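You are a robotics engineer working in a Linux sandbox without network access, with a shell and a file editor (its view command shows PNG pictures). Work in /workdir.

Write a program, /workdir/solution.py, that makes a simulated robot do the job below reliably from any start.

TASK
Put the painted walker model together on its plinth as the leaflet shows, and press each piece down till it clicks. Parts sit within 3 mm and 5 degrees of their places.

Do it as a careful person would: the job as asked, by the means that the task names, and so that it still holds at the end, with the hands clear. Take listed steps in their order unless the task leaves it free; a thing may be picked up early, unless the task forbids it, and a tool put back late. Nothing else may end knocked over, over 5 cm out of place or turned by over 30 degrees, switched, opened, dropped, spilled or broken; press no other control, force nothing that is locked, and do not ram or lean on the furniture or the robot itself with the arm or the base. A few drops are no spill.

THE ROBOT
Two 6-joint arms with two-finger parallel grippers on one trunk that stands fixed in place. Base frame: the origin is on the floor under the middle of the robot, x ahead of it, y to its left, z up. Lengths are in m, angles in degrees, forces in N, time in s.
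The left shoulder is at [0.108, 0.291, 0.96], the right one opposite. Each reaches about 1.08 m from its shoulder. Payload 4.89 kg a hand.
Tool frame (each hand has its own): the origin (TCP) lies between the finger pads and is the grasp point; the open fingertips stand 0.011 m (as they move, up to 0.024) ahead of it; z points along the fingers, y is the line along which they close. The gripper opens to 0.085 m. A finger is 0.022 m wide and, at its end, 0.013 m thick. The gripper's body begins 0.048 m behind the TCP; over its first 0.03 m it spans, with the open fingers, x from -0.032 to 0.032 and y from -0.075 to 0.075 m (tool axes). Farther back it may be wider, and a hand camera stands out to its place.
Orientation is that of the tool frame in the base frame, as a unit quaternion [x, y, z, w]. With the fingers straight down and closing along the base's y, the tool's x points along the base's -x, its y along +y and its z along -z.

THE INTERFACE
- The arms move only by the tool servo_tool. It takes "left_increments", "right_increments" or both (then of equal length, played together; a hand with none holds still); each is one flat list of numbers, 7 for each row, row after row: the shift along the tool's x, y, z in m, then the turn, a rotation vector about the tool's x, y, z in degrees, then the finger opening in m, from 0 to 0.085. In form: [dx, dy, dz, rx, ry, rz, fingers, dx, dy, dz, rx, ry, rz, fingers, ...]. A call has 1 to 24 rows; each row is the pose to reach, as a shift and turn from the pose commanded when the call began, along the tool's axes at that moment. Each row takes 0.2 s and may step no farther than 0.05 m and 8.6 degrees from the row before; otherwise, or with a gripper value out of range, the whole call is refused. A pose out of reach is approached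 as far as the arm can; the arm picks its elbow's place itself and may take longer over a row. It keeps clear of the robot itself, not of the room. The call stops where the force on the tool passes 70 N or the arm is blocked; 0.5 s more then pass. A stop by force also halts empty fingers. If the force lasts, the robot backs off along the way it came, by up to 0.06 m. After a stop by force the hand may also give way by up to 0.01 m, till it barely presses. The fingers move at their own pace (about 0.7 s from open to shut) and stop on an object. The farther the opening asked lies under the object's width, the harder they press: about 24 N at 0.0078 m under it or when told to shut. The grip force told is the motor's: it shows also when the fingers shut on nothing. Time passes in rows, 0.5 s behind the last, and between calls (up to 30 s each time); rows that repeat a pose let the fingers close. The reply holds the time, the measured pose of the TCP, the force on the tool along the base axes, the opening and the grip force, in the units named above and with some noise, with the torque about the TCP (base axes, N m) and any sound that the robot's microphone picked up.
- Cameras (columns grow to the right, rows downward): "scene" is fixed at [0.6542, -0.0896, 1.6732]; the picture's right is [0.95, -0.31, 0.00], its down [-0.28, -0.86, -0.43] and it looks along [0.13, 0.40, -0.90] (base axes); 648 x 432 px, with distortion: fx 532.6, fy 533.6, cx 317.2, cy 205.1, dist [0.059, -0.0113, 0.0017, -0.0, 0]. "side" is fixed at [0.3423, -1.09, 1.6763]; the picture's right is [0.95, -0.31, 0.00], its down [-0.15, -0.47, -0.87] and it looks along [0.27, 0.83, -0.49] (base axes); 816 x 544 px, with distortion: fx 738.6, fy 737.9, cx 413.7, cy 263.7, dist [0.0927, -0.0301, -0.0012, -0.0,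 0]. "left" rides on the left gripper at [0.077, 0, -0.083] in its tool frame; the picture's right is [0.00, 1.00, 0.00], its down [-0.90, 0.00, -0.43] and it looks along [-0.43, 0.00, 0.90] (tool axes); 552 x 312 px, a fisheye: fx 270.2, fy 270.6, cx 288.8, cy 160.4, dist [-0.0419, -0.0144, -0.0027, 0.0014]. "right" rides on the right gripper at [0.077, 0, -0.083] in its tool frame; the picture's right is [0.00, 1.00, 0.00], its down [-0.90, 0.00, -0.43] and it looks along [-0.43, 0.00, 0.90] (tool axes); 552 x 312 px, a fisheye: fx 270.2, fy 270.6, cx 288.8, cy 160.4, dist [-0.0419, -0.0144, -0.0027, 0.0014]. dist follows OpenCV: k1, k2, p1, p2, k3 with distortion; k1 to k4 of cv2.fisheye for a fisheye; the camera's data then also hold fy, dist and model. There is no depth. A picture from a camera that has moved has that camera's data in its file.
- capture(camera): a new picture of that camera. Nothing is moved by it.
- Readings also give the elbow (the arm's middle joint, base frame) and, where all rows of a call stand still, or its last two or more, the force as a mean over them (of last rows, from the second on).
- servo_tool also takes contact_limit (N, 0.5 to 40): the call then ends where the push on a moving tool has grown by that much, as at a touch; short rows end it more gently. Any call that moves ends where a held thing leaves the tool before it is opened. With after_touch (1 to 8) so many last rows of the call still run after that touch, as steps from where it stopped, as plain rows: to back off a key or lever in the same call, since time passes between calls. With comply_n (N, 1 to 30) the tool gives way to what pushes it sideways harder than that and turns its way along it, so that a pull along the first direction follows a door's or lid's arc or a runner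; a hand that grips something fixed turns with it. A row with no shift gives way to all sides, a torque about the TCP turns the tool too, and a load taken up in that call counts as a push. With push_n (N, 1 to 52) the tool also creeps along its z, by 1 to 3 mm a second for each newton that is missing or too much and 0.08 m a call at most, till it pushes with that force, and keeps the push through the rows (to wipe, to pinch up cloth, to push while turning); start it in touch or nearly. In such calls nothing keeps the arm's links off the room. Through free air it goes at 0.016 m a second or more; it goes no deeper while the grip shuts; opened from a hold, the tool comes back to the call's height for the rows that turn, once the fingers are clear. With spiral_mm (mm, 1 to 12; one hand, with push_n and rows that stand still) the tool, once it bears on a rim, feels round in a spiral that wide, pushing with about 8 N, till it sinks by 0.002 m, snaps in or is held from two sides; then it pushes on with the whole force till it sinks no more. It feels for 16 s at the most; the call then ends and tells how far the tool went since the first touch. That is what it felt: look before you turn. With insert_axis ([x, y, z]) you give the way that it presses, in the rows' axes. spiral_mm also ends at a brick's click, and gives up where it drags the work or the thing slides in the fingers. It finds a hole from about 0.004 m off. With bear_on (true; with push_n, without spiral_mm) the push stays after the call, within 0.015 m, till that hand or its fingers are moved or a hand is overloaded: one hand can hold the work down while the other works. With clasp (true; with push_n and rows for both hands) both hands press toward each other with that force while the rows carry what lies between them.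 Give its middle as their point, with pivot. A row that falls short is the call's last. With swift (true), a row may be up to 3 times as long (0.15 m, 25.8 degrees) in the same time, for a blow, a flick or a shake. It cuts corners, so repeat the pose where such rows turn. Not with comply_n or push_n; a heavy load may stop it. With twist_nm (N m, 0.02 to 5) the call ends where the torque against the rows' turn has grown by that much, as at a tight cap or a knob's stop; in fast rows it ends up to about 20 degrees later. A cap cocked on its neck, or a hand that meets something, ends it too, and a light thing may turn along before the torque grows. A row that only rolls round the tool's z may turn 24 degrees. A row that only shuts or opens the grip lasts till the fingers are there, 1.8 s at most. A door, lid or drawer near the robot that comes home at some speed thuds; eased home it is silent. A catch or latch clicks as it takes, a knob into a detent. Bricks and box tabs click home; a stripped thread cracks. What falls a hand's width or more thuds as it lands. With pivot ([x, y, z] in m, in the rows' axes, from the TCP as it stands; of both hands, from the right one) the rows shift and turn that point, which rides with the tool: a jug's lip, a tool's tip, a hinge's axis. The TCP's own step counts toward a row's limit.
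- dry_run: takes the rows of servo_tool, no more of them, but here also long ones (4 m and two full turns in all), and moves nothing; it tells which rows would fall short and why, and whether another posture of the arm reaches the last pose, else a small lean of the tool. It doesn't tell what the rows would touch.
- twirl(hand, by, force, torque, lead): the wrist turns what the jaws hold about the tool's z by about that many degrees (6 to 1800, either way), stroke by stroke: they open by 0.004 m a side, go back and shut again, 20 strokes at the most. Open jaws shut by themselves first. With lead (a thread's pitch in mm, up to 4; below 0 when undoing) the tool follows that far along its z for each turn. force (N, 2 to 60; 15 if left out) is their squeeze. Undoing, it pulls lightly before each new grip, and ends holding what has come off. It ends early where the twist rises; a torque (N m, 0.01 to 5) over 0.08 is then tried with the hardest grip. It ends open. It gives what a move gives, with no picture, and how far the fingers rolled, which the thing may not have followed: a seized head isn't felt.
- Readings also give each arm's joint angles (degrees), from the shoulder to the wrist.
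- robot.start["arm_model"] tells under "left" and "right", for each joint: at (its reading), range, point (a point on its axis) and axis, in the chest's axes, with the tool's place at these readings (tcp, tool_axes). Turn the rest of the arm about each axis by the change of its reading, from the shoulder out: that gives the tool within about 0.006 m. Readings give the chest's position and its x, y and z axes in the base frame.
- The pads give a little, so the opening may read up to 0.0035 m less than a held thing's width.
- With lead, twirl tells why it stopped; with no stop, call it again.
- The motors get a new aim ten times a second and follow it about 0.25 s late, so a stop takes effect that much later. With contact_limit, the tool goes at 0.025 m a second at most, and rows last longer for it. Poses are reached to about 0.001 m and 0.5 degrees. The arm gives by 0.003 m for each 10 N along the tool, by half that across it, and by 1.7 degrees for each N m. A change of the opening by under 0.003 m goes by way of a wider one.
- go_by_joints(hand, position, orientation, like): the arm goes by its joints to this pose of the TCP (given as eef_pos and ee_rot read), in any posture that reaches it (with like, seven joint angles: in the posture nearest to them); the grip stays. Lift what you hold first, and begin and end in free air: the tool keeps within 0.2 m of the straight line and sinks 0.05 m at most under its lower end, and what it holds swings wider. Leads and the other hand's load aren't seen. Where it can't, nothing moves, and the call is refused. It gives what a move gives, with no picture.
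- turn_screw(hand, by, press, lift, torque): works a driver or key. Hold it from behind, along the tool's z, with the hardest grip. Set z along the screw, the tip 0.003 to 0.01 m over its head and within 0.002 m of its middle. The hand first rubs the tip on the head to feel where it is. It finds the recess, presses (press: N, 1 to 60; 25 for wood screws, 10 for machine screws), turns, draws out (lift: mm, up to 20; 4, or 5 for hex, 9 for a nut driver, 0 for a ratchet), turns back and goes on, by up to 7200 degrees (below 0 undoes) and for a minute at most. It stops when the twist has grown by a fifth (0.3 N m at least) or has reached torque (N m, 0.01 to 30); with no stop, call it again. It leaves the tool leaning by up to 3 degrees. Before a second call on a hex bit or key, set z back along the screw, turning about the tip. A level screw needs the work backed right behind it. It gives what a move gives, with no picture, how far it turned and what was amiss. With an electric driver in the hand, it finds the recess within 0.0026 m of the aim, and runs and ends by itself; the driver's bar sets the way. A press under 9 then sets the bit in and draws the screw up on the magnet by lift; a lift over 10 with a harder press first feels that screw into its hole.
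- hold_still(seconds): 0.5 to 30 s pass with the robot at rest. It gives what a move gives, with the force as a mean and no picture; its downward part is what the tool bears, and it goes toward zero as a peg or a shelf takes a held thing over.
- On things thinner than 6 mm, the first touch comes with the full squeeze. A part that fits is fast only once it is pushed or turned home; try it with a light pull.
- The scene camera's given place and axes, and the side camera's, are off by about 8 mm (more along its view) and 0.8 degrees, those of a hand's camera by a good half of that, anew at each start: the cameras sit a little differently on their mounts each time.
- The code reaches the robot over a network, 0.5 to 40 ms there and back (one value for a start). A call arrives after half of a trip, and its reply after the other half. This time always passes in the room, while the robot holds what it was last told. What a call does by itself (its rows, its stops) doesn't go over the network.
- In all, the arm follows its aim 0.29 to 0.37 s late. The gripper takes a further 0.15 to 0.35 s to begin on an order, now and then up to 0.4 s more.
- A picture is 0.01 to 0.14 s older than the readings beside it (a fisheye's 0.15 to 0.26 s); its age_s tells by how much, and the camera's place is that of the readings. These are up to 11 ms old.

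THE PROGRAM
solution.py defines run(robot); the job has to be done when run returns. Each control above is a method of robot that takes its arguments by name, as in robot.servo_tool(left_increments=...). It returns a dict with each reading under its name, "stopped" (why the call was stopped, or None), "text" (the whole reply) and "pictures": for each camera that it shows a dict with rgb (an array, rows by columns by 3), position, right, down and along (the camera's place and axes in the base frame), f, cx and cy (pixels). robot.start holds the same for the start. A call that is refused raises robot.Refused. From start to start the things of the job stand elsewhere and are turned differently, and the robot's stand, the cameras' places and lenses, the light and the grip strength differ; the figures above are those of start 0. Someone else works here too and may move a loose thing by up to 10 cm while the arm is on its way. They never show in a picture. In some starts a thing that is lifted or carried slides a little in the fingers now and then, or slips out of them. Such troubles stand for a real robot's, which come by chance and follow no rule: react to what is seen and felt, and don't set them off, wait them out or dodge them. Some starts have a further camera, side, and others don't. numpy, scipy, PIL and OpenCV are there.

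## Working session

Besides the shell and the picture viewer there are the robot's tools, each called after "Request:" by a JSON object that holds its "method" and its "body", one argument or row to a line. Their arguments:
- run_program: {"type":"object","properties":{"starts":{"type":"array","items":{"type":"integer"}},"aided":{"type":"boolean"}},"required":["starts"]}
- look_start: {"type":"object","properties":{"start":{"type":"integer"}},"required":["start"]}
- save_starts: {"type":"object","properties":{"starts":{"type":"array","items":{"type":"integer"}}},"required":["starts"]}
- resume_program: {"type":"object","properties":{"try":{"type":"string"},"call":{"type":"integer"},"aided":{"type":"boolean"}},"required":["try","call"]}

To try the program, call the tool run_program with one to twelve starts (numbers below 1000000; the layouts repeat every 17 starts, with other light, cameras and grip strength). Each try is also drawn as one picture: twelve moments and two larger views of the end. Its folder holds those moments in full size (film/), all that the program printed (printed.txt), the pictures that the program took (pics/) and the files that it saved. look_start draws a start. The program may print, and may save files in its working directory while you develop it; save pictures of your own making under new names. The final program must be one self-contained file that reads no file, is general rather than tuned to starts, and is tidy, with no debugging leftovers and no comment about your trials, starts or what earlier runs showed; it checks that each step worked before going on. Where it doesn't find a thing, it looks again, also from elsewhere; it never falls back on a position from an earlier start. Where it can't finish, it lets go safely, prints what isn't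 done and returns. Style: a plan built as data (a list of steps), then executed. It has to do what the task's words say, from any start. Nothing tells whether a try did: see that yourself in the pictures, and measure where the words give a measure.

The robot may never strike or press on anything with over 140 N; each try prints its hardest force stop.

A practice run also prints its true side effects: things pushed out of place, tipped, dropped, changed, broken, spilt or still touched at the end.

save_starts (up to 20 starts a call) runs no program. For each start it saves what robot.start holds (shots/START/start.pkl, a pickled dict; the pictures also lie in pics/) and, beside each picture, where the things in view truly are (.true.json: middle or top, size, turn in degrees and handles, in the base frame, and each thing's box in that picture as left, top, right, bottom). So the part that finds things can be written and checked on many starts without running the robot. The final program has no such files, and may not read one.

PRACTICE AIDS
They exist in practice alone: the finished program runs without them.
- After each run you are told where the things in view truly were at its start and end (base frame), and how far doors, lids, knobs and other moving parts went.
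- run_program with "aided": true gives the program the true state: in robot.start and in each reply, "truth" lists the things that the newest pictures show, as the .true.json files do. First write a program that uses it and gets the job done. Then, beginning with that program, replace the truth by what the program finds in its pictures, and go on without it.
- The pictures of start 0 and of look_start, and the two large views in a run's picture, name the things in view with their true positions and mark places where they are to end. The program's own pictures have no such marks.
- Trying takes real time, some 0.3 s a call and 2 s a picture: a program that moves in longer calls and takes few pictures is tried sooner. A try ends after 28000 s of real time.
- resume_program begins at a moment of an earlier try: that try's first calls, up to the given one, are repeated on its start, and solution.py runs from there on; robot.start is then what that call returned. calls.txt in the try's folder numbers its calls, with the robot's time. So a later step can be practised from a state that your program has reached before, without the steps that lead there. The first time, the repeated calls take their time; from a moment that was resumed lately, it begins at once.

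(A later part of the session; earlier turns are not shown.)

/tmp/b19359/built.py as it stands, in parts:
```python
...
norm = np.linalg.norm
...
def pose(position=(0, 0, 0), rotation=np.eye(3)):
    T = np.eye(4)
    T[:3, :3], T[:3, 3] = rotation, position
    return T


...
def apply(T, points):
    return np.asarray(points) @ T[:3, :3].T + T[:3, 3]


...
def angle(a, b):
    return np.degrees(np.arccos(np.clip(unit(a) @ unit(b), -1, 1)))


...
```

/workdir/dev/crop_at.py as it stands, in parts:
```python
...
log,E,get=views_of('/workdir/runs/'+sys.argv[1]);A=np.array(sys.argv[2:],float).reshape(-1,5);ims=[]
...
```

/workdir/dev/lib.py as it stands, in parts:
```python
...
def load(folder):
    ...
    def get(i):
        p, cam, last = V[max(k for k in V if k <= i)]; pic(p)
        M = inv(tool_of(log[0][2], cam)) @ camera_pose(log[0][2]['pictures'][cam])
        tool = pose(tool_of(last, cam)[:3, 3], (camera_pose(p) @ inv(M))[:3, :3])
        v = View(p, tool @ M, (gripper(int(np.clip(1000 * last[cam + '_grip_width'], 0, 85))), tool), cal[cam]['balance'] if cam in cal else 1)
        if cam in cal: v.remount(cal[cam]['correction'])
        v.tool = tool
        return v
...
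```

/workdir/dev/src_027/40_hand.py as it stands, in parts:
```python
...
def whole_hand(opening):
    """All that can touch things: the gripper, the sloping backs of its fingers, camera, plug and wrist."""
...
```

```bash
cd /workdir/dev; export OMP_NUM_THREADS=1 OPENBLAS_NUM_THREADS=1; timeout 100 python3 ev.py 029_start21 "" 112 285 | cut -c1-230; sed -n 140,150p ../runs/029_start21/calls.txt | cut -c1-200; python3 - <<'E'
import pickle
L=pickle.load(open('/workdir/runs/029_start21/log.pkl','rb'))
for i in range(138,148):
    e=L[i]
    print(i, str(e)[:100].replace('\n',' '))
    r=e if isinstance(e,dict) else e[-1]
    if isinstance(r,dict):
        print('   ',{k:r[k] for k in r if k in('left_eef_pos','left_ee_rot','left_contact_force','left_joint angles','left_elbow','right_eef_pos','stopped')})
E
```

```text
112 released tool=(882.1 419.2 770.8) force=(1.1 -0.4 0.3)
114 plan name=radar dish fitting=False tilt=0.0 left=60.0 at=(741.7 306.8 741.0) to=(955.9 505.7 796.6) cost=0.0
116 pregrasp radar dish [-0.2 -0.1 0.0 |0.0 0.0 -0.5] r 0.78/0.67 cost 2.7 open 46 lean 0 left
118 closed w 27.3/27.8 [-0.1 0.8 -0.4 |-0.4 -0.1 0.4] F(0.7 -1.1 0.4)
119 inhand [-0.5 -0.0 -0.4 |-0.4 0.1 0.7]
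122 released tool=(955.4 506.0 797.2) force=(1.0 -0.6 -0.1)
124 dropped tool=(955.9 505.7 796.6)
137 neighbour red dome [-0.3 -0.2 -0.0 |0.0 -0.0 1.1] r 0.84/0.87
137 neighbour signal pod [0.3 -1.1 -0.0 |-0.0 0.0 -0.1] r 0.71/0.67
137 looked n=0
137 looked n=0
137 looked n=0
137 looked n=0
137 looked n=0
137 looked n=0
137 found radar dish 0.64 at (954.2 548.6 759.8) tilt 180 ['0.64@0', '0.64@0', '0.64@0']
137 plan name=radar dish fitting=False tilt=179.6 left=90.0 at=(954.2 548.6 759.8) to=(782.1 308.1 755.0) cost=49.1
139 pregrasp radar dish [-0.4 0.4 -0.0 |-0.0 0.0 1.5] r 0.65/0.64 cost 49.1 open 46 lean 56 left
144 closed w 12.7/27.9 [6.8 -0.1 -5.5 |-0.0 0.1 0.3] F(-2.5 1.3 8.4)
145 missed tool=(951.5 562.0 767.3) take=(951.6 561.3 759.3) force=(0.8 0.2 0.2)
157 neighbour red dome [-0.4 -0.1 -0.0 |0.0 0.0 -1.4] r 0.83/0.87
157 looked n=0
157 looked n=0
157 looked n=0
157 looked n=0
157 looked n=0
157 looked n=0
157 found radar dish 0.66 at (954.7 547.8 760.1) tilt 179 ['0.66@0', '0.65@0', '0.65@0']
157 plan name=radar dish fitting=False tilt=179.3 left=90.0 at=(954.7 547.8 760.1) to=(782.1 308.1 755.0) cost=49.2
159 pregrasp radar dish [-0.3 0.1 -0.0 |-0.0 -0.0 1.2] r 0.64/0.66 cost 49.2 open 46 lean 56 left
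164 closed w 26.5/27.9 [1.8 -2.9 -2.8 |0.5 0.2 0.1] F(3.4 5.1 12.3)
165 inhand [1.9 0.0 -3.9 |0.2 -2.4 -0.3]
166 slipped tool=(850.2 411.0 816.8) sounds=
178 neighbour hip block [-0.6 0.2 0.0 |-0.0 0.0 0.1] r 0.66/0.62
178 neighbour cockpit [-0.1 0.2 -0.0 |-0.0 0.0 -0.4] r 0.76/0.77
178 neighbour drill arm [0.5 0.1 -0.0 |-0.0 0.0 0.6] r 0.60/0.62
178 neighbour red dome [-0.2 -0.3 -0.0 |-0.0 -0.0 0.4] r 0.86/0.87
178 neighbour signal pod [0.3 -0.7 -0.0 |0.0 0.0 0.3] r 0.61/0.67
183 looked n=2
188 looked n=2
192 looked n=2
194 looked n=1
198 looked n=2
200 looked n=1
200 found radar dish 0.00 at (741.8 306.7 741.0) tilt 0 ['0.05@166', '0.04@171', '0.03@169']
225 looked n=2
229 looked n=2
234 looked n=2
237 looked n=1
239 looked n=1
241 looked n=1
241 found radar dish 0.04 at (993.1 -261.1 741.0) tilt 0 ['0.06@354', '0.04@0', '0.03@111']
267 looked n=2
274 looked n=2
276 looked n=1
280 looked n=1
280 looked n=0
280 looked n=0
280 found radar dish 0.11 at (993.3 -88.3 741.0) tilt 0 ['0.11@736', '0.11@0', '0.11@736']
280 plan name=engine fitting=False tilt=0.0 left=60.0 at=(797.3 41.5 741.0) to=(945.9 505.3 796.6) cost=0.0
283 pregrasp engine [0.2 -0.2 0.0 |-0.0 0.0 -0.1] r 0.90/0.82 cost 2.2 open 39 lean 0 left
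285 closed w 20.6/21.0 [-0.1 -0.1 0.4 |0.3 -0.2 -0.0] F(0.2 -0.2 0.3)
140 442.0 s servo_tool
141 443.0 s servo_tool
142 444.0 s servo_tool
143 445.0 s servo_tool
144 446.7 s servo_tool
145 449.3 s servo_tool
146 451.3 s servo_tool
147 456.5 s servo_tool
148 460.9 s servo_tool
149 460.9 s capture
150 465.9 s servo_tool
138 ('servo_tool', {'left_increments': [-1.1368683772161603e-16, 0.0, 0.0, 6.762226915615417e-17, 1.0405
    {'stopped': None, 'left_eef_pos': [0.937, 0.6127, 0.7958], 'left_ee_rot': [0.703, -0.534, 0.369, 0.29], 'left_contact_force': [-0.2, -0.7, 0.5], 'left_joint angles': [-33.5, 83.2, 0.0, 12.1, 69.7, 38.4, 59.4], 'left_elbow': [0.416, 0.6496, 1.0108], 'right_eef_pos': [0.4496, -0.4503, 1.1005]}
139 ('capture', {'camera': 'left'}, {'stopped': None, 'text': 'taken', 'taken': '', 'truth': [{'name': '
    {'stopped': None}
140 ('servo_tool', {'left_increments': [-3.073518476702475e-05, -9.180261926644562e-05, 0.00497591749147
    {'stopped': None, 'left_eef_pos': [0.9526, 0.5623, 0.7613], 'left_ee_rot': [0.697, -0.543, 0.37, 0.289], 'left_contact_force': [-2.1, 1.9, 3.8], 'left_joint angles': [-30.2, 83.2, 0.0, 18.0, 78.7, 37.2, 62.6], 'left_elbow': [0.4296, 0.6271, 1.0113], 'right_eef_pos': [0.4493, -0.4505, 1.1006]}
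141 ('servo_tool', {'left_increments': [-0.0012937291085847846, 0.0011829898628029697, 0.001709668863410
    {'stopped': None, 'left_eef_pos': [0.9524, 0.5619, 0.7609], 'left_ee_rot': [0.694, -0.546, 0.369, 0.291], 'left_contact_force': [0.8, 4.4, 6.4], 'left_joint angles': [-30.2, 83.9, 0.0, 16.4, 77.3, 37.4, 61.9], 'left_elbow': [0.4297, 0.6266, 1.0039], 'right_eef_pos': [0.4493, -0.4505, 1.1006]}
142 ('servo_tool', {'left_increments': [-0.0011484830945381076, 0.0008885676224058444, 0.001210139972629
    {'stopped': None, 'left_eef_pos': [0.952, 0.5614, 0.7609], 'left_ee_rot': [0.694, -0.544, 0.371, 0.292], 'left_contact_force': [1.2, 3.5, 11.3], 'left_joint angles': [-30.2, 83.5, 0.0, 17.3, 77.8, 37.1, 62.1], 'left_elbow': [0.4294, 0.6246, 1.0081], 'right_eef_pos': [0.4491, -0.4504, 1.1006]}
143 ('servo_tool', {'left_increments': [-0.0013724085766611438, 0.00038110882363116616, 0.00087690960206
    {'stopped': None, 'left_eef_pos': [0.952, 0.5614, 0.7609], 'left_ee_rot': [0.694, -0.546, 0.369, 0.292], 'left_contact_force': [1.7, 2.8, 11.9], 'left_joint angles': [-30.2, 83.9, 0.0, 16.5, 77.2, 37.4, 61.9], 'left_elbow': [0.4297, 0.6259, 1.003], 'right_eef_pos': [0.4491, -0.4504, 1.1006]}
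144 ('servo_tool', {'left_increments': [5.684341886080802e-17, 0.0, 0.0, 5.669634019110854e-16, 1.773701
    {'stopped': 'stopped in row 2 (left hand): the force on the tool passed its limit at 70 N (the readings are from after the stop); the commanded pose is now the measured one', 'left_eef_pos': [0.9516, 0.5621, 0.768], 'left_ee_rot': [0.694, -0.546, 0.369, 0.292], 'left_contact_force': [-2.5, 1.3, 8.4], 'left_joint angles': [-30.3, 83.4, 0.0, 16.4, 76.4, 37.4, 61.7], 'left_elbow': [0.4293, 0.6264, 1.0093], 'right_eef_pos': [0.449, -0.4505, 1.1006]}
145 ('servo_tool', {'left_increments': [1.1368683772161603e-16, 0.0, 0.0, 5.669634019110854e-16, 1.77370
    {'stopped': None, 'left_eef_pos': [0.9515, 0.562, 0.7673], 'left_ee_rot': [0.693, -0.546, 0.368, 0.293], 'left_contact_force': [0.8, 0.2, 0.2], 'left_joint angles': [-30.2, 83.4, 0.0, 16.5, 76.5, 37.4, 61.7], 'left_elbow': [0.4268, 0.6275, 1.0065], 'right_eef_pos': [0.4495, -0.4502, 1.1005]}
146 ('servo_tool', {'left_increments': [-0.000621415997265899, 0.0005496985244192274, -0.006003156006008
    {'stopped': None, 'left_eef_pos': [0.9345, 0.6117, 0.7932], 'left_ee_rot': [0.699, -0.542, 0.365, 0.291], 'left_contact_force': [-0.1, 0.6, -0.4], 'left_joint angles': [-33.4, 83.9, 0.0, 10.6, 68.2, 39.1, 58.3], 'left_elbow': [0.4182, 0.644, 1.0052], 'right_eef_pos': [0.4495, -0.4502, 1.1005]}
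147 ('servo_tool', {'left_increments': [0.0, -2.2737367544323206e-16, 0.0, -7.660511867210873e-16, -1.03
    {'stopped': None, 'left_eef_pos': [0.9513, 0.58, 0.8659], 'left_ee_rot': [0.354, 0.92, -0.131, 0.109], 'left_contact_force': [0.3, -0.6, -0.3], 'left_joint angles': [-23.9, 68.5, 0.0, 24.3, 91.0, 70.4, -66.3], 'left_elbow': [0.4249, 0.5737, 1.1164], 'right_eef_pos': [0.4495, -0.4503, 1.1005]}
```

```bash
cd /workdir/dev; export OMP_NUM_THREADS=1 OPENBLAS_NUM_THREADS=1; cat crop_at.py; timeout 200 python3 crop_at.py 029_start21 936 -91 750 200 281; python3 - <<'E'
import pickle
L=pickle.load(open('/workdir/runs/029_start21/log.pkl','rb'))
for i,e in enumerate(L):
    r=e[-1]
    if isinstance(r,dict) and 'truth' in r and 156<=i<=290:
        for t in r['truth']:
            if 'dish' in t['name']:
                print(i,e[0],{k:t[k] for k in t if k not in('box',)}) if e[0]=='capture' else None
E
```

```text
"""crop_at.py RUN x y z lo hi [more x y z lo hi]: crops of the pictures round a point"""
from lib import *
log,E,get=views_of('/workdir/runs/'+sys.argv[1]);A=np.array(sys.argv[2:],float).reshape(-1,5);ims=[]
for *P,lo,hi in A:
    for k,(n,kw,o) in enumerate(log):
        if n=='capture' and lo<=k<=hi and kw['camera'] in('left','right'):
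            v=get(k)
            if not v.shows(np.array([P]))[0]: continue
            u=v.project(np.array(P));im=cv2.resize(cv2.getRectSubPix(v.rgb[...,::-1].copy(),(80,80),tuple(map(float,u))),None,fx=2,fy=2,interpolation=cv2.INTER_CUBIC)
            cv2.putText(im,str(k),(2,14),0,.5,(0,255,0),1);ims.append(im)
sheet(ims,10)
157 capture {'name': 'radar dish', 'centre': [0.955, 0.548, 0.75], 'size': [0.028, 0.028, 0.02], 'yaw': -159.0, 'tilt': 180, 'foot_top_z': [0.74, 0.76]}
159 capture {'name': 'radar dish', 'centre': [0.955, 0.548, 0.75], 'size': [0.028, 0.028, 0.02], 'yaw': -159.0, 'tilt': 180, 'foot_top_z': [0.74, 0.76]}
165 capture {'name': 'radar dish', 'centre': [0.958, 0.549, 0.75], 'size': [0.028, 0.028, 0.02], 'yaw': -158.0, 'tilt': 179, 'foot_top_z': [0.74, 0.761]}
170 capture {'name': 'radar dish', 'centre': [0.884, 0.432, 0.887], 'size': [0.028, 0.028, 0.02], 'yaw': -72.0, 'tilt': 134, 'foot_top_z': [0.867, 0.906]}
172 capture {'name': 'radar dish', 'centre': [0.826, 0.442, 0.888], 'size': [0.028, 0.028, 0.02], 'yaw': 28.0, 'tilt': 134, 'foot_top_z': [0.868, 0.907]}
174 capture {'name': 'radar dish', 'centre': [0.836, 0.412, 0.892], 'size': [0.028, 0.028, 0.02], 'yaw': 76.0, 'tilt': 144, 'foot_top_z': [0.873, 0.91]}
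176 capture {'name': 'radar dish', 'centre': [0.824, 0.38, 0.886], 'size': [0.028, 0.028, 0.02], 'yaw': 128.0, 'tilt': 134, 'foot_top_z': [0.867, 0.906]}
178 capture {'name': 'radar dish', 'centre': [0.885, 0.39, 0.887], 'size': [0.028, 0.028, 0.02], 'yaw': -132.0, 'tilt': 134, 'foot_top_z': [0.867, 0.906]}
181 capture {'name': 'radar dish', 'centre': [0.839, 0.27, 0.81], 'size': [0.028, 0.028, 0.02], 'yaw': 68.0, 'tilt': 134, 'foot_top_z': [0.791, 0.83]}
183 capture {'name': 'radar dish', 'centre': [0.745, 0.34, 0.809], 'size': [0.028, 0.028, 0.02], 'yaw': 72.0, 'tilt': 134, 'foot_top_z': [0.79, 0.829]}
185 capture {'name': 'radar dish', 'centre': [0.838, 0.268, 0.807], 'size': [0.028, 0.028, 0.02], 'yaw': 167.0, 'tilt': 135, 'foot_top_z': [0.788, 0.827]}
188 capture {'name': 'radar dish', 'centre': [0.914, 0.336, 0.806], 'size': [0.028, 0.028, 0.02], 'yaw': 2.0, 'tilt': 115, 'foot_top_z': [0.786, 0.826]}
190 capture {'name': 'radar dish', 'centre': [0.862, 0.114, 0.83], 'size': [0.028, 0.028, 0.02], 'yaw': 57.0, 'tilt': 135, 'foot_top_z': [0.811, 0.849]}
192 capture {'name': 'radar dish', 'centre': [0.924, 0.285, 0.844], 'size': [0.028, 0.028, 0.02], 'yaw': 69.0, 'tilt': 134, 'foot_top_z': [0.825, 0.864]}
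194 capture {'name': 'radar dish', 'centre': [0.744, 0.34, 0.808], 'size': [0.028, 0.028, 0.02], 'yaw': 172.0, 'tilt': 135, 'foot_top_z': [0.789, 0.827]}
196 capture {'name': 'radar dish', 'centre': [0.938, 0.268, 0.846], 'size': [0.028, 0.028, 0.02], 'yaw': 169.0, 'tilt': 135, 'foot_top_z': [0.826, 0.865]}
198 capture {'name': 'radar dish', 'centre': [0.77, 0.287, 0.804], 'size': [0.028, 0.028, 0.02], 'yaw': 64.0, 'tilt': 155, 'foot_top_z': [0.787, 0.82]}
200 capture {'name': 'radar dish', 'centre': [0.75, 0.311, 0.805], 'size': [0.028, 0.028, 0.02], 'yaw': 164.0, 'tilt': 155, 'foot_top_z': [0.788, 0.821]}
203 capture {'name': 'radar dish', 'centre': [0.871, 0.209, 0.893], 'size': [0.028, 0.028, 0.02], 'yaw': 37.0, 'tilt': 145, 'foot_top_z': [0.874, 0.911]}
205 capture {'name': 'radar dish', 'centre': [0.777, 0.023, 0.889], 'size': [0.028, 0.028, 0.02], 'yaw': 49.0, 'tilt': 135, 'foot_top_z': [0.869, 0.908]}
207 capture {'name': 'radar dish', 'centre': [0.95, 0.048, 0.873], 'size': [0.028, 0.028, 0.02], 'yaw': 60.0, 'tilt': 115, 'foot_top_z': [0.853, 0.893]}
209 capture {'name': 'radar dish', 'centre': [0.975, 0.221, 0.879], 'size': [0.028, 0.028, 0.02], 'yaw': 68.0, 'tilt': 125, 'foot_top_z': [0.859, 0.899]}
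211 capture {'name': 'radar dish', 'centre': [0.943, 0.419, 0.882], 'size': [0.028, 0.028, 0.02], 'yaw': 80.0, 'tilt': 125, 'foot_top_z': [0.862, 0.902]}
213 capture {'name': 'radar dish', 'centre': [0.779, 0.41, 0.891], 'size': [0.028, 0.028, 0.02], 'yaw': 75.0, 'tilt': 145, 'foot_top_z': [0.873, 0.91]}
215 capture {'name': 'radar dish', 'centre': [0.75, 0.565, 0.894], 'size': [0.028, 0.028, 0.02], 'yaw': 88.0, 'tilt': 145, 'foot_top_z': [0.875, 0.912]}
217 capture {'name': 'radar dish', 'centre': [0.937, 0.569, 0.881], 'size': [0.028, 0.028, 0.02], 'yaw': 90.0, 'tilt': 125, 'foot_top_z': [0.861, 0.901]}
219 capture {'name': 'radar dish', 'centre': [0.729, 0.18, 0.894], 'size': [0.028, 0.028, 0.02], 'yaw': 57.0, 'tilt': 145, 'foot_top_z': [0.876, 0.912]}
221 capture {'name': 'radar dish', 'centre': [0.839, -0.127, 0.869], 'size': [0.028, 0.028, 0.02], 'yaw': 74.0, 'tilt': 118, 'foot_top_z': [0.849, 0.889]}
223 capture {'name': 'radar dish', 'centre': [0.914, -0.094, 0.882], 'size': [0.028, 0.028, 0.02], 'yaw': 57.0, 'tilt': 98, 'foot_top_z': [0.864, 0.901]}
225 capture {'name': 'radar dish', 'centre': [0.854, -0.233, 0.847], 'size': [0.028, 0.028, 0.02], 'yaw': 76.0, 'tilt': 98, 'foot_top_z': [0.829, 0.866]}
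227 capture {'name': 'radar dish', 'centre': [0.854, -0.233, 0.848], 'size': [0.028, 0.028, 0.02], 'yaw': 76.0, 'tilt': 98, 'foot_top_z': [0.83, 0.867]}
229 capture {'name': 'radar dish', 'centre': [0.931, -0.151, 0.897], 'size': [0.028, 0.028, 0.02], 'yaw': 55.0, 'tilt': 98, 'foot_top_z': [0.879, 0.916]}
231 capture {'name': 'radar dish', 'centre': [0.853, -0.231, 0.849], 'size': [0.028, 0.028, 0.02], 'yaw': 76.0, 'tilt': 98, 'foot_top_z': [0.83, 0.867]}
234 capture {'name': 'radar dish', 'centre': [0.957, -0.06, 0.87], 'size': [0.028, 0.028, 0.02], 'yaw': -166.0, 'tilt': 178, 'foot_top_z': [0.86, 0.881]}
237 capture {'name': 'radar dish', 'centre': [0.608, -0.296, 0.808], 'size': [0.028, 0.028, 0.02], 'yaw': 27.0, 'tilt': 128, 'foot_top_z': [0.788, 0.828]}
239 capture {'name': 'radar dish', 'centre': [0.959, -0.045, 0.917], 'size': [0.028, 0.028, 0.02], 'yaw': 57.0, 'tilt': 108, 'foot_top_z': [0.897, 0.936]}
241 capture {'name': 'radar dish', 'centre': [0.932, -0.149, 0.897], 'size': [0.028, 0.028, 0.02], 'yaw': 54.0, 'tilt': 98, 'foot_top_z': [0.878, 0.915]}
243 capture {'name': 'radar dish', 'centre': [0.872, 0.194, 0.892], 'size': [0.028, 0.028, 0.02], 'yaw': 136.0, 'tilt': 148, 'foot_top_z': [0.874, 0.91]}
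245 capture {'name': 'radar dish', 'centre': [0.801, 0.003, 0.894], 'size': [0.028, 0.028, 0.02], 'yaw': 122.0, 'tilt': 148, 'foot_top_z': [0.877, 0.912]}
247 capture {'name': 'radar dish', 'centre': [0.993, 0.047, 0.885], 'size': [0.028, 0.028, 0.02], 'yaw': -159.0, 'tilt': 168, 'foot_top_z': [0.872, 0.899]}
249 capture {'name': 'radar dish', 'centre': [0.969, 0.164, 0.869], 'size': [0.028, 0.028, 0.02], 'yaw': 120.0, 'tilt': 118, 'foot_top_z': [0.849, 0.889]}
251 capture {'name': 'radar dish', 'centre': [0.989, 0.429, 0.892], 'size': [0.028, 0.028, 0.02], 'yaw': -161.0, 'tilt': 158, 'foot_top_z': [0.876, 0.907]}
253 capture {'name': 'radar dish', 'centre': [0.785, 0.4, 0.891], 'size': [0.028, 0.028, 0.02], 'yaw': 150.0, 'tilt': 148, 'foot_top_z': [0.874, 0.909]}
255 capture {'name': 'radar dish', 'centre': [0.76, 0.558, 0.892], 'size': [0.028, 0.028, 0.02], 'yaw': 162.0, 'tilt': 148, 'foot_top_z': [0.874, 0.91]}
257 capture {'name': 'radar dish', 'centre': [0.979, 0.588, 0.893], 'size': [0.028, 0.028, 0.02], 'yaw': -151.0, 'tilt': 158, 'foot_top_z': [0.877, 0.909]}
259 capture {'name': 'radar dish', 'centre': [0.733, 0.169, 0.89], 'size': [0.028, 0.028, 0.02], 'yaw': 131.0, 'tilt': 148, 'foot_top_z': [0.872, 0.907]}
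261 capture {'name': 'radar dish', 'centre': [0.896, -0.104, 0.886], 'size': [0.028, 0.028, 0.02], 'yaw': -170.0, 'tilt': 168, 'foot_top_z': [0.873, 0.9]}
264 capture {'name': 'radar dish', 'centre': [0.911, 0.091, 0.808], 'size': [0.028, 0.028, 0.02], 'yaw': 33.0, 'tilt': 128, 'foot_top_z': [0.789, 0.828]}
267 capture {'name': 'radar dish', 'centre': [0.634, -0.331, 0.807], 'size': [0.028, 0.028, 0.02], 'yaw': 26.0, 'tilt': 131, 'foot_top_z': [0.787, 0.826]}
270 capture {'name': 'radar dish', 'centre': [0.938, -0.092, 0.871], 'size': [0.028, 0.028, 0.02], 'yaw': -105.0, 'tilt': 177, 'foot_top_z': [0.86, 0.882]}
274 capture {'name': 'radar dish', 'centre': [0.913, 0.098, 0.807], 'size': [0.028, 0.028, 0.02], 'yaw': 178.0, 'tilt': 153, 'foot_top_z': [0.79, 0.824]}
276 capture {'name': 'radar dish', 'centre': [0.965, -0.039, 0.871], 'size': [0.028, 0.028, 0.02], 'yaw': -165.0, 'tilt': 177, 'foot_top_z': [0.86, 0.882]}
280 capture {'name': 'radar dish', 'centre': [0.936, -0.09, 0.87], 'size': [0.028, 0.028, 0.02], 'yaw': -105.0, 'tilt': 177, 'foot_top_z': [0.859, 0.881]}
283 capture {'name': 'radar dish', 'centre': [0.936, -0.091, 0.75], 'size': [0.028, 0.028, 0.02], 'yaw': -89.0, 'tilt': 180, 'foot_top_z': [0.74, 0.76]}
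286 capture {'name': 'radar dish', 'centre': [0.936, -0.091, 0.75], 'size': [0.028, 0.028, 0.02], 'yaw': -89.0, 'tilt': 180, 'foot_top_z': [0.74, 0.76]}
```

```bash
cd /workdir/dev; export OMP_NUM_THREADS=1 OPENBLAS_NUM_THREADS=1; cat > t_held.py <<'E'
from lib import *
import glob,os
n=0;m=0
for f in sorted(glob.glob('/workdir/runs/0[12]*')):
    if not os.path.exists(f+'/events.pkl') or not os.path.exists(f+'/log.pkl'): continue
    try: E=pickle.load(open(f+'/events.pkl','rb'));L=pickle.load(open(f+'/log.pkl','rb'))
    except Exception as e: continue
    name=side=None
    for w,i,d in E:
        if w=='pregrasp': name=d['name'];side=d.get('side','left');take=d.get('take')
        if w=='closed':
            n+=1
            pre=L[i-1][-1] if L[i-1][0]=='servo_tool' else None
            F0=np.array(pre[side+'_contact_force']) if pre else np.zeros(3)
            if norm(d['force'])>5 or norm(F0)>3:
                m+=1;print(os.path.basename(f),i,name,'lean %.0f'%angle(d['tool'][:3,2],-Z),'before',F0,'after',d['force'],'dz %.1f'%(d['tool']-d['take'])[2,3],'w %.1f/%.1f'%(d['width'],d['expected']))
        if w=='slipped':
            ws=[round(1000*L[k][-1][side+'_grip_width'],1) for k in range(i-2,min(i+4,len(L))) if side+'_grip_width' in L[k][-1]]
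            print('   SLIP',os.path.basename(f),i,name,ws,(L[i][-1].get('stopped') or '')[:70])
print(n,m)
E
timeout 500 python3 t_held.py
```

```text
   SLIP 012_start22 106 torso [34.1, 0.0, 0.0, 0.0, 0.0] stopped in row 9 (left hand): the held thing left the tool; the comman
   SLIP 012_start24 130 torso [34.3, 0.0, 0.0, 0.0, 0.0] stopped in row 8 (left hand): the held thing left the tool; the comman
   SLIP 012_start29 128 torso [34.0, 0.0, 0.0, 0.0] stopped in row 11 (left hand): the held thing left the tool; the comma
   SLIP 015_start27 59 yellow leg [20.0, 0.2, 0.2, 0.2, 0.2] stopped in row 10 (left hand): the held thing left the tool; the comma
   SLIP 015_start55 140 torso [33.8, 0.1, 0.1, 0.1, 0.1] stopped in row 8 (left hand): the held thing left the tool; the comman
   SLIP 015_start55 159 torso [34.3, 0.2, 0.2, 0.2, 0.2] stopped in row 9 (left hand): the held thing left the tool; the comman
   SLIP 015_start58 85 torso [33.9, 0.0, 0.0, 0.0, 0.0] stopped in row 16 (left hand): the held thing left the tool; the comma
   SLIP 016_start0 67 yellow leg [19.5, 34.7, 0.2, 0.2, 0.2] 
   SLIP 016_start0 206 exhaust pipe [13.1, 28.4, 0.1, 0.1, 0.1] 
   SLIP 016_start0 337 drill arm [20.0, 35.2, 0.3, 0.3, 0.3] 
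   SLIP 016_start0 484 signal pod [33.6, 0.3, 0.3, 0.3] stopped in row 18 (left hand): the held thing left the tool; the comma
   SLIP 016_start1 67 red leg [18.1, 32.9, 0.1, 0.1, 0.1] 
   SLIP 016_start1 122 yellow leg [20.2, 34.7, 0.1, 0.1, 0.1] 
   SLIP 016_start1 323 exhaust pipe [13.7, 29.2, 0.2, 0.2, 0.2] 
   SLIP 016_start11 67 yellow leg [19.9, 34.7, 0.1, 0.1, 0.1] 
   SLIP 016_start11 233 cockpit [25.2, 40.0, 0.2, 0.2] 
   SLIP 016_start11 401 exhaust pipe [13.7, 29.4, 0.0, 0.0, 0.0] 
   SLIP 016_start13 39 red leg [19.8, 34.7, 0.0, 0.0, 0.0] 
   SLIP 016_start13 100 yellow leg [20.2, 35.3, 0.0, 0.0, 0.0] 
   SLIP 016_start13 132 yellow dome [27.7, 42.2, 0.1, 0.1, 0.1] 
   SLIP 016_start13 265 torso [33.7, 49.3, 0.0, 0.0, 0.0] 
   SLIP 016_start13 376 cockpit [25.3, 40.2, 0.1, 0.1, 0.1] 
   SLIP 016_start2 75 yellow leg [19.6, 34.9, 0.0, 0.0, 0.0] 
   SLIP 016_start2 210 torso [34.0, 0.0, 0.0, 0.0, 0.0] stopped in row 8 (left hand): the held thing left the tool; the comman
   SLIP 016_start2 248 engine [41.9, 56.7, 0.0, 0.0, 0.0] 
016_start2 336 exhaust pipe lean 0 before [0.  1.4 2.7] after [ 0.4  0.6 -0.5] dz -1.3 w 13.5/13.6
   SLIP 016_start2 379 claw arm [20.0, 0.1, 0.1, 0.1, 0.1] stopped in row 20 (left hand): the held thing left the tool; the comma
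   SLIP 016_start2 434 red dome [28.1, 43.6, 0.0, 0.0, 0.0] 
   SLIP 016_start2 519 yellow dome [27.8, 42.5, 0.0, 0.0] 
   SLIP 016_start5 54 engine [42.1, 56.9, 0.0, 0.0, 0.0] 
   SLIP 016_start5 94 red leg [18.2, 33.4, 0.0, 0.0, 0.0] 
   SLIP 016_start5 214 hip block [22.1, 36.9, 0.0, 0.0] 
   SLIP 016_start5 260 torso [33.8, 48.9, 0.0, 0.0, 0.0] 
   SLIP 016_start5 417 exhaust pipe [13.6, 29.3, 0.2, 0.2] 
   SLIP 016_start5 529 drill arm [19.9, 35.2, 0.1, 0.1, 0.1] 
   SLIP 016_start5 655 claw arm [20.1, 35.0, 0.1, 0.1, 0.1] 
   SLIP 016_start5 761 red dome [28.1, 43.6, 0.0, 0.0] 
   SLIP 016_start5 848 signal pod [33.9, 49.3, 0.2, 0.2, 0.2] 
   SLIP 016_start58 61 yellow leg [18.1, 32.9, 0.1, 0.1, 0.1] 
   SLIP 016_start58 141 claw arm [20.2, 35.3, 0.1, 0.1, 0.1] 
   SLIP 016_start58 160 red leg [18.0, 33.0, 0.3, 0.3, 0.3] 
016_start58 344 claw arm lean 25 before [-0.3  0.4  0.9] after [-0.9  1.5  8.2] dz 5.9 w 44.5/63.5
   SLIP 016_start58 442 engine [42.1, 56.9, 0.0, 0.0, 0.0] 
   SLIP 016_start58 507 exhaust pipe [13.8, 29.2, 0.1, 0.1, 0.1] 
   SLIP 016_start58 629 drill arm [19.7, 0.1, 0.1, 0.1, 0.1] stopped in row 11 (left hand): the held thing left the tool; the comma
   SLIP 016_start58 674 drill arm [67.1, 0.3, 0.3, 0.3, 0.3] stopped in row 22 (left hand): the held thing left the tool; the comma
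   SLIP 016_start58 747 red dome [28.0, 43.0, 0.1, 0.1, 0.1] 
   SLIP 016_start8 50 red leg [20.0, 34.8, 0.0, 0.0, 0.0] 
   SLIP 016_start8 117 yellow leg [19.9, 34.6, 0.3, 0.3, 0.3] 
   SLIP 016_start8 206 torso [34.0, 49.2, 0.2, 0.2] 
   SLIP 016_start8 329 exhaust pipe [13.9, 29.2, 0.0, 0.0, 0.0] 
   SLIP 016_start8 479 drill arm [20.2, 35.2, 0.1, 0.1] 
   SLIP 016_start8 565 red dome [27.4, 42.8, 0.0, 0.0, 0.0] 
   SLIP 016_start8 608 yellow dome [27.8, 42.8, 0.0, 0.0, 0.0] 
   SLIP 016_start8 652 signal pod [33.9, 49.3, 0.0, 0.0, 0.0] 
   SLIP 017_start70 59 red leg [17.9, 0.0, 0.0, 0.0, 0.0] stopped in row 14 (left hand): the held thing left the tool; the comma
   SLIP 017_start75 284 drill arm [19.7, 0.0, 0.0, 0.0, 0.0] stopped in row 11 (left hand): the held thing left the tool; the comma
   SLIP 017_start75 467 yellow dome [27.7, 0.1, 0.1, 0.1] stopped in row 11 (left hand): the held thing left the tool; the comma
   SLIP 017_start75 530 yellow dome [28.1, 0.0, 0.0, 0.0] stopped in row 21 (left hand): the held thing left the tool; the comma
   SLIP 018_start75 26 yellow dome [27.6, 0.0, 0.0, 0.0, 0.0] stopped in row 8 (left hand): the held thing left the tool; the comman
019_start0 375 red dome lean 56 before [ 1.7 -3.5 16.3] after [ 0.3 -4.7 16. ] dz 2.2 w 43.6/27.4
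019_start0 447 red dome lean 56 before [-2.4 -0.7 18.9] after [10.7 -2.2 19. ] dz 2.9 w 0.0/26.8
   SLIP 019_start4 336 red dome [27.9, 0.0, 0.0, 0.0] stopped in row 10 (left hand): the held thing left the tool; the comma
   SLIP 020_start77 110 torso [34.0, 0.2, 0.2, 0.2, 0.2] stopped in row 9 (left hand): the held thing left the tool; the comman
   SLIP 022_start1012 132 engine [20.7, 0.0, 0.0, 0.0, 0.0] stopped in row 22 (left hand): the held thing left the tool; the comma
   SLIP 022_start1012 160 engine [42.0, 0.0, 0.0, 0.0, 0.0] stopped in row 10 (left hand): the held thing left the tool; the comma
   SLIP 025_start1019 85 hip block [21.8, 0.0, 0.0, 0.0, 0.0] stopped in row 8 (left hand): the held thing left the tool; the comman
   SLIP 025_start1021 208 exhaust pipe [13.0, 0.0, 0.0, 0.0, 0.0] stopped in row 8 (left hand): the held thing left the tool; the comman
   SLIP 025_start1024 215 exhaust pipe [13.3, 0.1, 0.1, 0.1, 0.1] stopped in row 8 (left hand): the held thing left the tool; the comman
   SLIP 025_start1024 290 red dome [28.2, 0.0, 0.0, 0.0, 0.0] stopped in row 8 (left hand): the held thing left the tool; the comman
028_start4 195 radar dish lean 44 before [-2.2  0.3  6.8] after [ 0.6  1.3 13.3] dz 5.9 w 12.6/26.8
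028_start4 222 radar dish lean 43 before [-2.2 -1.1  9.6] after [ 1.2 -5.9 11.7] dz 3.1 w 12.4/25.0
029_start21 144 radar dish lean 56 before [ 1.7  2.8 11.9] after [-2.5  1.3  8.4] dz 8.7 w 12.7/27.9
029_start21 164 radar dish lean 56 before [-1.9 -1.  11. ] after [ 3.4  5.1 12.3] dz 3.0 w 26.5/27.9
   SLIP 029_start21 166 radar dish [26.5, 12.8, 12.8, 12.8, 12.8] 
1380 8
```

```bash
cd /workdir/dev; export OMP_NUM_THREADS=1 OPENBLAS_NUM_THREADS=1; cat ../src/40_hand.py; cat > t_low.py <<'E'
from lib import *
import glob,os
rows=[]
for f in sorted(glob.glob('/workdir/runs/0[12]*')):
    if not os.path.exists(f+'/events.pkl') or not os.path.exists(f+'/log.pkl'): continue
    try: E=pickle.load(open(f+'/events.pkl','rb'));L=pickle.load(open(f+'/log.pkl','rb'))
    except Exception as e: continue
    name=side=None
    for w,i,d in E:
        if w=='calibrated': level=d['plinth'][2,3]
        if w=='pregrasp': name=d['name'];side=d.get('side','left');tilt=angle(d['pose'][:3,2],Z);i0=i
        if w=='closed' and L[i-1][0]=='servo_tool':
            pre=L[i-1][-1]
            T=pose(1000*np.array(pre[side+'_eef_pos']),Rotation.from_quat(pre[side+'_ee_rot']).as_matrix())
            h=whole_hand(int(1000*pre[side+'_grip_width']));c=apply(T,h.corners);k=c[:,2].argmin()
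            body=c[h.corners[:,2]<-30][:,2].min()
            h2=whole_hand(int(np.clip(d['width'],0,85)));c2=apply(d['tool'],h2.corners)
            lean=angle(T[:3,2],-Z)
            if lean>38: rows.append((c[k,2]-level,os.path.basename(f),i,name,tilt,lean,body-level,pre[side+'_contact_force'][2],c2[:,2].min()-level,d['force'][2],level,T[2,0]))
rows.sort()
for r in rows[:45]: print('%.1f %s %d %s tilt %.0f lean %.0f body %.1f Fz %.1f | closed low %.1f Fz %.1f level %.1f camz %.2f'%r)
print(len(rows))
for r in rows[45:]:
    if r[7]>3: print('%.1f %s %d %s tilt %.0f lean %.0f body %.1f Fz %.1f | closed low %.1f Fz %.1f level %.1f camz %.2f'%r)
E
timeout 500 python3 t_low.py
```

```text
# --------------------------------------------------------------------------------------
# The gripper, in its tool frame
# --------------------------------------------------------------------------------------

def fingertip(opening):
    """How far the fingertips stand ahead of the TCP; they swing forward as they close."""
    return np.sqrt(57.15 ** 2 - (opening / 2 - 5.5) ** 2) - 32.9


@cache
def gripper(opening):
    inner, tip = opening / 2, fingertip(opening)
    link = prism("", -19.5, 19.5, (-88, 6), (-88, 19), (tip - 41, inner + 14), (tip - 41, inner - 1))
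    finger = [box("", -11, 11, inner, inner + 7.5, tip - 37.5, tip),
              box("", -11, 11, inner + 7.5, inner + 13.5, tip - 40, tip - 6),
              box("", -14, 14, inner + 5, inner + 31, tip - 58, tip - 41),
              box("", -14, 14, 54, 78, -98, -36),
              ("", link[1][..., ::-1])]
    return Shape(finger + [moved(turn(180 * Z), solid) for solid in finger] + [block("", 0, 0, 20, 42, -100, -49)])


@cache
def whole_hand(opening):
    """All that can touch things: the gripper, the sloping backs of its fingers, camera, plug and wrist."""
    inner, tip = opening / 2, fingertip(opening)
    outline = prism("", -13, 13, (tip - 6, inner + 7), (tip - 6, inner + 13), (tip - 28, inner + 33),
                    (tip - 58, inner + 33), (tip - 58, inner + 7))
    back = "", outline[1][..., ::-1]
    return Shape(gripper(opening).solids + [
        back, moved(turn(180 * Z), back), box("", 30, 100, -22, 22, -122, -83), box("", -56, -30, -22, 22, -127, -85),
        lathe("", 0, 0, (-190, 46), (-98, 46), sides=8), lathe("", 0, 0, (-300, 62), (-180, 62), sides=8)])
-1.3 029_start21 144 radar dish tilt 180 lean 56 body 20.8 Fz 11.9 | closed low 4.3 Fz 8.4 level 741.0 camz 0.83
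-1.2 019_start0 447 red dome tilt 131 lean 56 body 21.1 Fz 18.9 | closed low -1.1 Fz 19.0 level 740.7 camz 0.83
-1.2 029_start21 164 radar dish tilt 179 lean 56 body 20.7 Fz 11.0 | closed low -0.8 Fz 12.3 level 741.0 camz 0.83
-1.1 028_start4 195 radar dish tilt 180 lean 43 body 14.8 Fz 6.8 | closed low 1.8 Fz 13.3 level 740.9 camz -0.68
-1.0 019_start0 375 red dome tilt 158 lean 56 body 21.6 Fz 16.3 | closed low -0.7 Fz 16.0 level 740.7 camz 0.83
-1.0 028_start4 222 radar dish tilt 179 lean 43 body 14.8 Fz 9.6 | closed low -1.1 Fz 11.7 level 740.9 camz -0.68
-0.2 029_start10 122 signal pod tilt 92 lean 43 body 15.4 Fz 0.2 | closed low -0.9 Fz 3.0 level 740.8 camz -0.68
0.4 016_start58 996 red dome tilt 178 lean 43 body 16.8 Fz -0.6 | closed low -0.7 Fz -0.1 level 741.0 camz -0.68
0.5 029_start7 212 signal pod tilt 89 lean 56 body 22.7 Fz 0.1 | closed low -0.8 Fz -0.6 level 741.1 camz 0.83
0.7 016_start58 1280 red dome tilt 178 lean 43 body 16.4 Fz 0.9 | closed low -0.5 Fz -0.2 level 741.0 camz -0.68
0.8 016_start58 934 red dome tilt 177 lean 43 body 16.7 Fz -0.1 | closed low -0.3 Fz 0.2 level 741.0 camz -0.68
0.8 016_start1 84 red leg tilt 96 lean 43 body 40.2 Fz 0.0 | closed low -0.2 Fz 0.9 level 741.0 camz 0.68
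0.9 029_start29 308 red dome tilt 178 lean 56 body 23.2 Fz -0.2 | closed low 0.1 Fz -0.7 level 741.0 camz 0.83
1.0 019_start4 455 yellow dome tilt 180 lean 43 body 17.2 Fz -0.1 | closed low -0.6 Fz 0.4 level 740.6 camz -0.68
1.1 016_start58 1350 red dome tilt 178 lean 43 body 16.7 Fz 0.1 | closed low -0.0 Fz 0.2 level 741.0 camz -0.68
1.1 028_start12 120 cockpit tilt 85 lean 43 body 17.6 Fz -0.4 | closed low 0.1 Fz 0.5 level 740.6 camz -0.68
1.1 016_start58 865 red dome tilt 177 lean 43 body 17.6 Fz 0.2 | closed low -0.0 Fz 0.3 level 741.0 camz -0.68
1.1 016_start58 1064 red dome tilt 178 lean 43 body 16.8 Fz 0.5 | closed low -0.0 Fz -0.5 level 741.0 camz -0.68
1.2 028_start5 253 cockpit tilt 92 lean 43 body 17.4 Fz 0.2 | closed low 0.3 Fz 0.1 level 740.9 camz -0.68
1.2 028_start5 126 yellow leg tilt 99 lean 43 body 17.9 Fz 0.1 | closed low 0.3 Fz -0.2 level 740.9 camz -0.68
1.2 016_start0 262 exhaust pipe tilt 90 lean 56 body 24.7 Fz 0.1 | closed low 0.9 Fz -0.7 level 740.9 camz 0.83
1.2 016_start58 832 red dome tilt 177 lean 43 body 17.7 Fz 0.2 | closed low 0.3 Fz -0.9 level 741.0 camz -0.68
1.3 016_start58 1216 red dome tilt 178 lean 43 body 17.2 Fz 0.1 | closed low -0.1 Fz 0.3 level 741.0 camz -0.68
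1.3 019_start4 301 red dome tilt 179 lean 43 body 17.5 Fz -0.5 | closed low -0.0 Fz -0.6 level 740.6 camz -0.68
1.3 019_start4 391 yellow dome tilt 179 lean 43 body 17.2 Fz 0.5 | closed low -0.3 Fz 0.3 level 740.6 camz -0.68
1.3 019_start4 334 red dome tilt 178 lean 43 body 16.8 Fz -0.2 | closed low -0.1 Fz 0.2 level 740.6 camz -0.68
1.4 029_start10 77 cockpit tilt 91 lean 56 body 24.5 Fz -0.6 | closed low 1.0 Fz 0.3 level 740.8 camz 0.83
1.4 012_start21 285 exhaust pipe tilt 91 lean 55 body 26.1 Fz 0.2 | closed low 1.2 Fz -0.3 level 740.5 camz 0.82
1.4 016_start11 520 exhaust pipe tilt 90 lean 56 body 24.8 Fz -0.4 | closed low 0.9 Fz -0.8 level 740.8 camz 0.83
1.5 016_start58 968 red dome tilt 177 lean 43 body 18.5 Fz 0.1 | closed low 0.3 Fz 0.8 level 741.0 camz -0.68
1.5 016_start58 1119 red dome tilt 178 lean 43 body 16.9 Fz 0.1 | closed low 0.3 Fz 0.5 level 741.0 camz -0.69
1.5 029_start7 531 red leg tilt 99 lean 43 body 18.1 Fz -0.2 | closed low 0.4 Fz -0.3 level 741.1 camz -0.68
1.5 016_start58 1383 red dome tilt 178 lean 43 body 17.5 Fz 0.2 | closed low 0.4 Fz 0.3 level 741.0 camz -0.68
1.6 016_start8 439 exhaust pipe tilt 90 lean 56 body 24.5 Fz 0.9 | closed low 1.3 Fz 1.8 level 740.8 camz 0.83
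1.6 029_start29 342 red dome tilt 179 lean 43 body 40.7 Fz -0.6 | closed low 0.4 Fz 0.2 level 741.0 camz 0.68
1.6 016_start58 1252 red dome tilt 178 lean 43 body 17.3 Fz -0.1 | closed low 0.5 Fz 0.9 level 741.0 camz -0.68
1.6 019_start4 105 red dome tilt 178 lean 43 body 18.0 Fz -0.1 | closed low 0.4 Fz -0.4 level 740.6 camz -0.68
1.7 016_start58 1315 red dome tilt 177 lean 43 body 18.4 Fz -0.3 | closed low 0.5 Fz 0.1 level 741.0 camz -0.68
1.7 019_start4 72 red dome tilt 177 lean 43 body 17.3 Fz 0.9 | closed low 0.7 Fz 0.2 level 740.6 camz -0.68
1.7 016_start58 764 red dome tilt 171 lean 43 body 18.1 Fz -0.3 | closed low 0.2 Fz -0.2 level 741.0 camz -0.68
1.7 016_start58 900 red dome tilt 178 lean 43 body 17.9 Fz 0.0 | closed low 0.5 Fz 0.5 level 741.0 camz -0.68
1.8 016_start58 1031 red dome tilt 177 lean 43 body 17.6 Fz 0.4 | closed low 0.9 Fz 0.1 level 741.0 camz -0.68
1.8 019_start4 423 yellow dome tilt 179 lean 43 body 18.1 Fz -0.9 | closed low 0.5 Fz -0.7 level 740.6 camz -0.68
1.8 016_start58 1092 red dome tilt 178 lean 43 body 18.1 Fz -0.4 | closed low 0.5 Fz -0.2 level 741.0 camz -0.68
1.9 016_start58 1188 red dome tilt 178 lean 43 body 18.5 Fz 0.9 | closed low 0.7 Fz 0.9 level 741.0 camz -0.68
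87
```

```bash
cd /workdir/dev; cat edit.py; cat t_shift.py; cat state.py | head -50; cat ../src/30_parts.py | sed -n 1,82p; python3 -c "
import pickle;print(pickle.load(open('cock1050.pkl','rb')))"; ls -t *.py | head -20
```

```text
def sub(f,a,b,n=1):
    f='/workdir/src/'+f if '/' not in f else f
    s=open(f).read();assert s.count(a)>=1,(f,a[:80]);open(f,'w').write(s.replace(a,b) if n==0 else s.replace(a,b,n))
"""top-down crops round the plinth, for each hand picture of a final-build try"""
from lib import *
f='/workdir/runs/'+sys.argv[1]+'/pics/';c=np.r_[list(map(float,sys.argv[2:4])),762];ims=[]
for p in sorted(glob.glob(f+'*.png')):
    n=int(os.path.basename(p).split('_')[0])
    if n and ('left' in p or 'right' in p):
        j=json.load(open(p[:-3]+'json'));j['file']=p;v=View(pic(j))
        g=c+lattice(np.arange(110,-110,-1.7),np.arange(110,-110,-1.7),[0])[:,:,0];px=v.project(g)
        ok=read(v.frame,px,cv2.INTER_NEAREST)>0
        if ok.mean()<.6: continue
        im=read(v.rgb,px)[...,::-1].copy();im[~ok]=0;cv2.rectangle(im,(30,21),(100,108),(255,0,255),1)
        cv2.putText(im,str(n),(2,12),0,.45,(0,255,0),1);ims.append(im)
sheet(ims,13)
"""a Room and Arms rebuilt from a run's events (no pictures needed)"""
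from lib import *
class Fake:
    def __init__(s,start): s.start=start
def state(folder,upto=1e9):
    log=pickle.load(open('/workdir/runs/'+folder+'/log.pkl','rb'));E=pickle.load(open('/workdir/runs/'+folder+'/events.pkl','rb'))
    room=Room();arms=[Arm(Fake(log[0][2]),s) for s in('left','right')];first=True;planned=False;cur=None
    for w,i,d in E:
        if i>upto:break
        if w=='calibrated' and first: first=False;arms.sort(key=lambda a:a.side!=d['side'])
        if w in('calibrated','model','refound') and d.get('rating',1)>.3: room.plinth=d['plinth']
        if w=='leaflet': room.leaflet=room.plinth@d['foot']
        if w=='found' and not planned: min((p for p in room.pieces if p.kind.name==d['name']),key=lambda p:p.pose is not None).pose=d['pose']
        elif w=='found': cur.pose=d['pose']
        if w=='plan':
            if not planned: room.table=ConvexHull(room.points()[:,:2]).equations
            planned=True;c=[p for p in room.pieces if p.kind.name==d['name'] and not p.fitted]
            cur=min(c,key=lambda p:1e6 if p.pose is None else norm((p.pose-d['at'])[:3,3]));last=d
        if w=='setdown': cur.pose=last['to']
        if w=='fitted': cur.fitted=True;cur.pose=None
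    return room,arms,cur


# --------------------------------------------------------------------------------------
# The kit. Each part stands on z = 0 and faces -y.
# --------------------------------------------------------------------------------------

STUD = 7.5
SAND = 21.2


def plinth():
    return [block("brown", 0, 0, 74.4, 59.4, 0, 16.7), block("sand", 0, 0, 69.3, 54.4, 16.7, SAND),
            tab(-20, 0, SAND, 3.5, 7), tab(20, 0, SAND, 7, 3.5),
            lathe("blue", 58.9, -42.6, (SAND, 9.9), (45, 9.9)),
            moved(pose((-54.8, -40, 0)) @ turn(13.4 * Z), block("clay", 0, 0, 10.2, 10.2, SAND, 40.2))]


def leg(paint):
    return [box(paint, -11.6, 11.6, -20.5, 13.8, 0, 10), block(paint, 0, 0, 8.1, 8.8, 10, 38.2),
            box(paint, -7.2, 7.2, -12.4, -9.3, 33, 47.7), block("iron", 0, 0, 6.7, 6.7, 38.2, 57.1),
            rod("steel", (-9.3, 0, 40.4), (9.3, 0, 40.4), 6.7), rod("iron", (-9, 0, 13.2), (9, 0, 13.2), 5.5),
            tab(0, 0, 57.1, 3.9, 3.9),
            *[box("iron", x - 2.5, x + 2.5, -24.6, -20.5, 0.4, 5) for x in (-8, 0, 8)],
            *[rod("steel", (x, 10, 10), (x, 8.2, 33), 1.3, sides=6) for x in (-4.5, 4.5)]]


def hip():
    return [block("iron", 0, 0, 29.5, 10.7, 0, 13), lathe("steel", 0, 0, (13, 10.5), (17.5, 10.5)),
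            block("cream", 0, 0, 7.7, 12.4, 0.5, 12), rod("brass", (-31.2, 0, 6.5), (31.2, 0, 6.5), 5.3),
            tab(0, 0, 17.3, 6.9, 4.4)]


def torso():
    return [block("green", 0, 0, 22.3, 16.5, 0, 37), tab(0, 0, 37.2, 7.9, 3.9),
            box("iron", -12.9, 12.9, -39.8, -16.5, 0.5, 5), tab(0, -29.7, 5.2, 5.9, 3.4),
            box("iron", -19.2, 19.2, 16.5, 39, 0.5, 5), tab(0, 29, 5.2, 9.8, 2.8),
            box("iron", -40.5, -22.3, -8.6, 8.6, 14, 21.5), tab(-32.8, 0, 21.3, 3, 5.4),
            box("iron", 22.3, 40.5, -8.6, 8.6, 14, 21.5), tab(32.8, 0, 21.3, 4.4, 3.4),
            box("red", -16.9, -13, -16.9, -16.5, 3.8, 35.7), box("yellow", 13, 16.9, -16.9, -16.5, 3.8, 35.7)]


def arm(side):
    x = 8.4 * side
    solids = [block("green", -1.05 * side, 0, 17.2, 9.7, 40.1, 50.9), pin(0.45 * side, 0, 50.9, 3.3),
              block("iron", x, 0, 5.5, 6.5, 14.8, 40.1), box("green", x - 9, x + 9, -31.7, 10.5, 0, 14.8),
              rod("steel", (x, -24.7, 14.8), (x, -7.6, 40.1), 1.2, sides=6),
              rod("brass", (x + 9 * side, 2, 7.7), (x + 10.7 * side, 2, 7.7), 5.3)]
    if side < 0:
        return solids + [rod("steel", (x, -31.7, 7.7), (x, -55.7, 7.7), 7.2, 0.3)]
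    jaw = [[(3.2, -31.7), (8.7, -31.7), (10.8, -43.6), (6.2, -43.6)],
           [(6.2, -43.6), (10.8, -43.6), (3.8, -53), (2.8, -53)]]
    return solids + [prism("steel", 3.9, 11.2, *[(x + k * a, b) for a, b in piece]) for piece in jaw for k in (-1, 1)]


def cockpit():
    return [block("cream", 0, 0, 11.7, 11.6, 0, 22.2), box("cyan", -8.6, 8.6, -11.8, -11.6, 11.8, 18.5),
            lathe("orange", 0, -2.7, (22.2, 4.9), (28.2, 4.7), (30.9, 3), (32.2, 1), sides=12)]


def engine():
    return [block("black", 0, 0, 20.5, 10, 0, 25), block("grille", 0, 0, 15.9, 10.4, 3, 20.4),
            pin(-12, 0, 25, 2.8), pin(12, 0, 25, 2.8)]


def pipe():
    return [lathe("copper", 0, 0, (0, 6.4), (22, 6.4)), lathe("copper", 0, 0, (22, 7.3), (23.5, 5.4)),
            lathe("copper", 0, 0, (23.5, 5.4), (35, 5.4)), lathe("copper", 0, 0, (35, 5.4), (37.4, 6.6)),
            lathe("soot", 0, 0, (37.4, 4.4), (37.5, 4.4))]


def dome(paint):
    return [lathe(paint, 0, 0, (0, 13.8), (7.5, 13.2), (12, 10.9), (14.7, 6.5), (16, 3), sides=20)]


def pod():
    return [block("white", 0, 0, 16.5, 10.5, 0, 14.9), pin(0, 0, 15.1, 2.8),
            *[rod("pink", (x, -12.7, 7.9), (x, 12.7, 7.9), 2.7, sides=8) for x in (-9.9, 0, 9.9)]]


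def dish():
    return [lathe("iron", 0, 0, (0, 6.4), (11.1, 6.4)), lathe("steel", 0, 0, (11.1, 4), (19.4, 14), sides=20),
            lathe("brass", 0, 0, (19.4, 0.7), (24.6, 1.5), sides=6)]
[[-8.32988360e-01 -3.91372273e-02  5.51904583e-01  1.10346506e+03]
 [-5.51247374e-01 -2.69397879e-02 -8.33906818e-01 -1.01828386e+02]
 [ 4.75049931e-02 -9.98870625e-01  8.66235921e-04  7.52087609e+02]
 [ 0.00000000e+00  0.00000000e+00  0.00000000e+00  1.00000000e+00]]
t_low.py
t_held.py
wood_tail.py
t_dish7.py
lib.py
t_glow2.py
t_glow.py
replay.py
state.py
t_wood.py
t_bounce2.py
t_bounce.py
terms.py
crop_at.py
far_tail.py
t_reach.py
t_tumble.py
t_shift.py
t_far.py
pics.py
```

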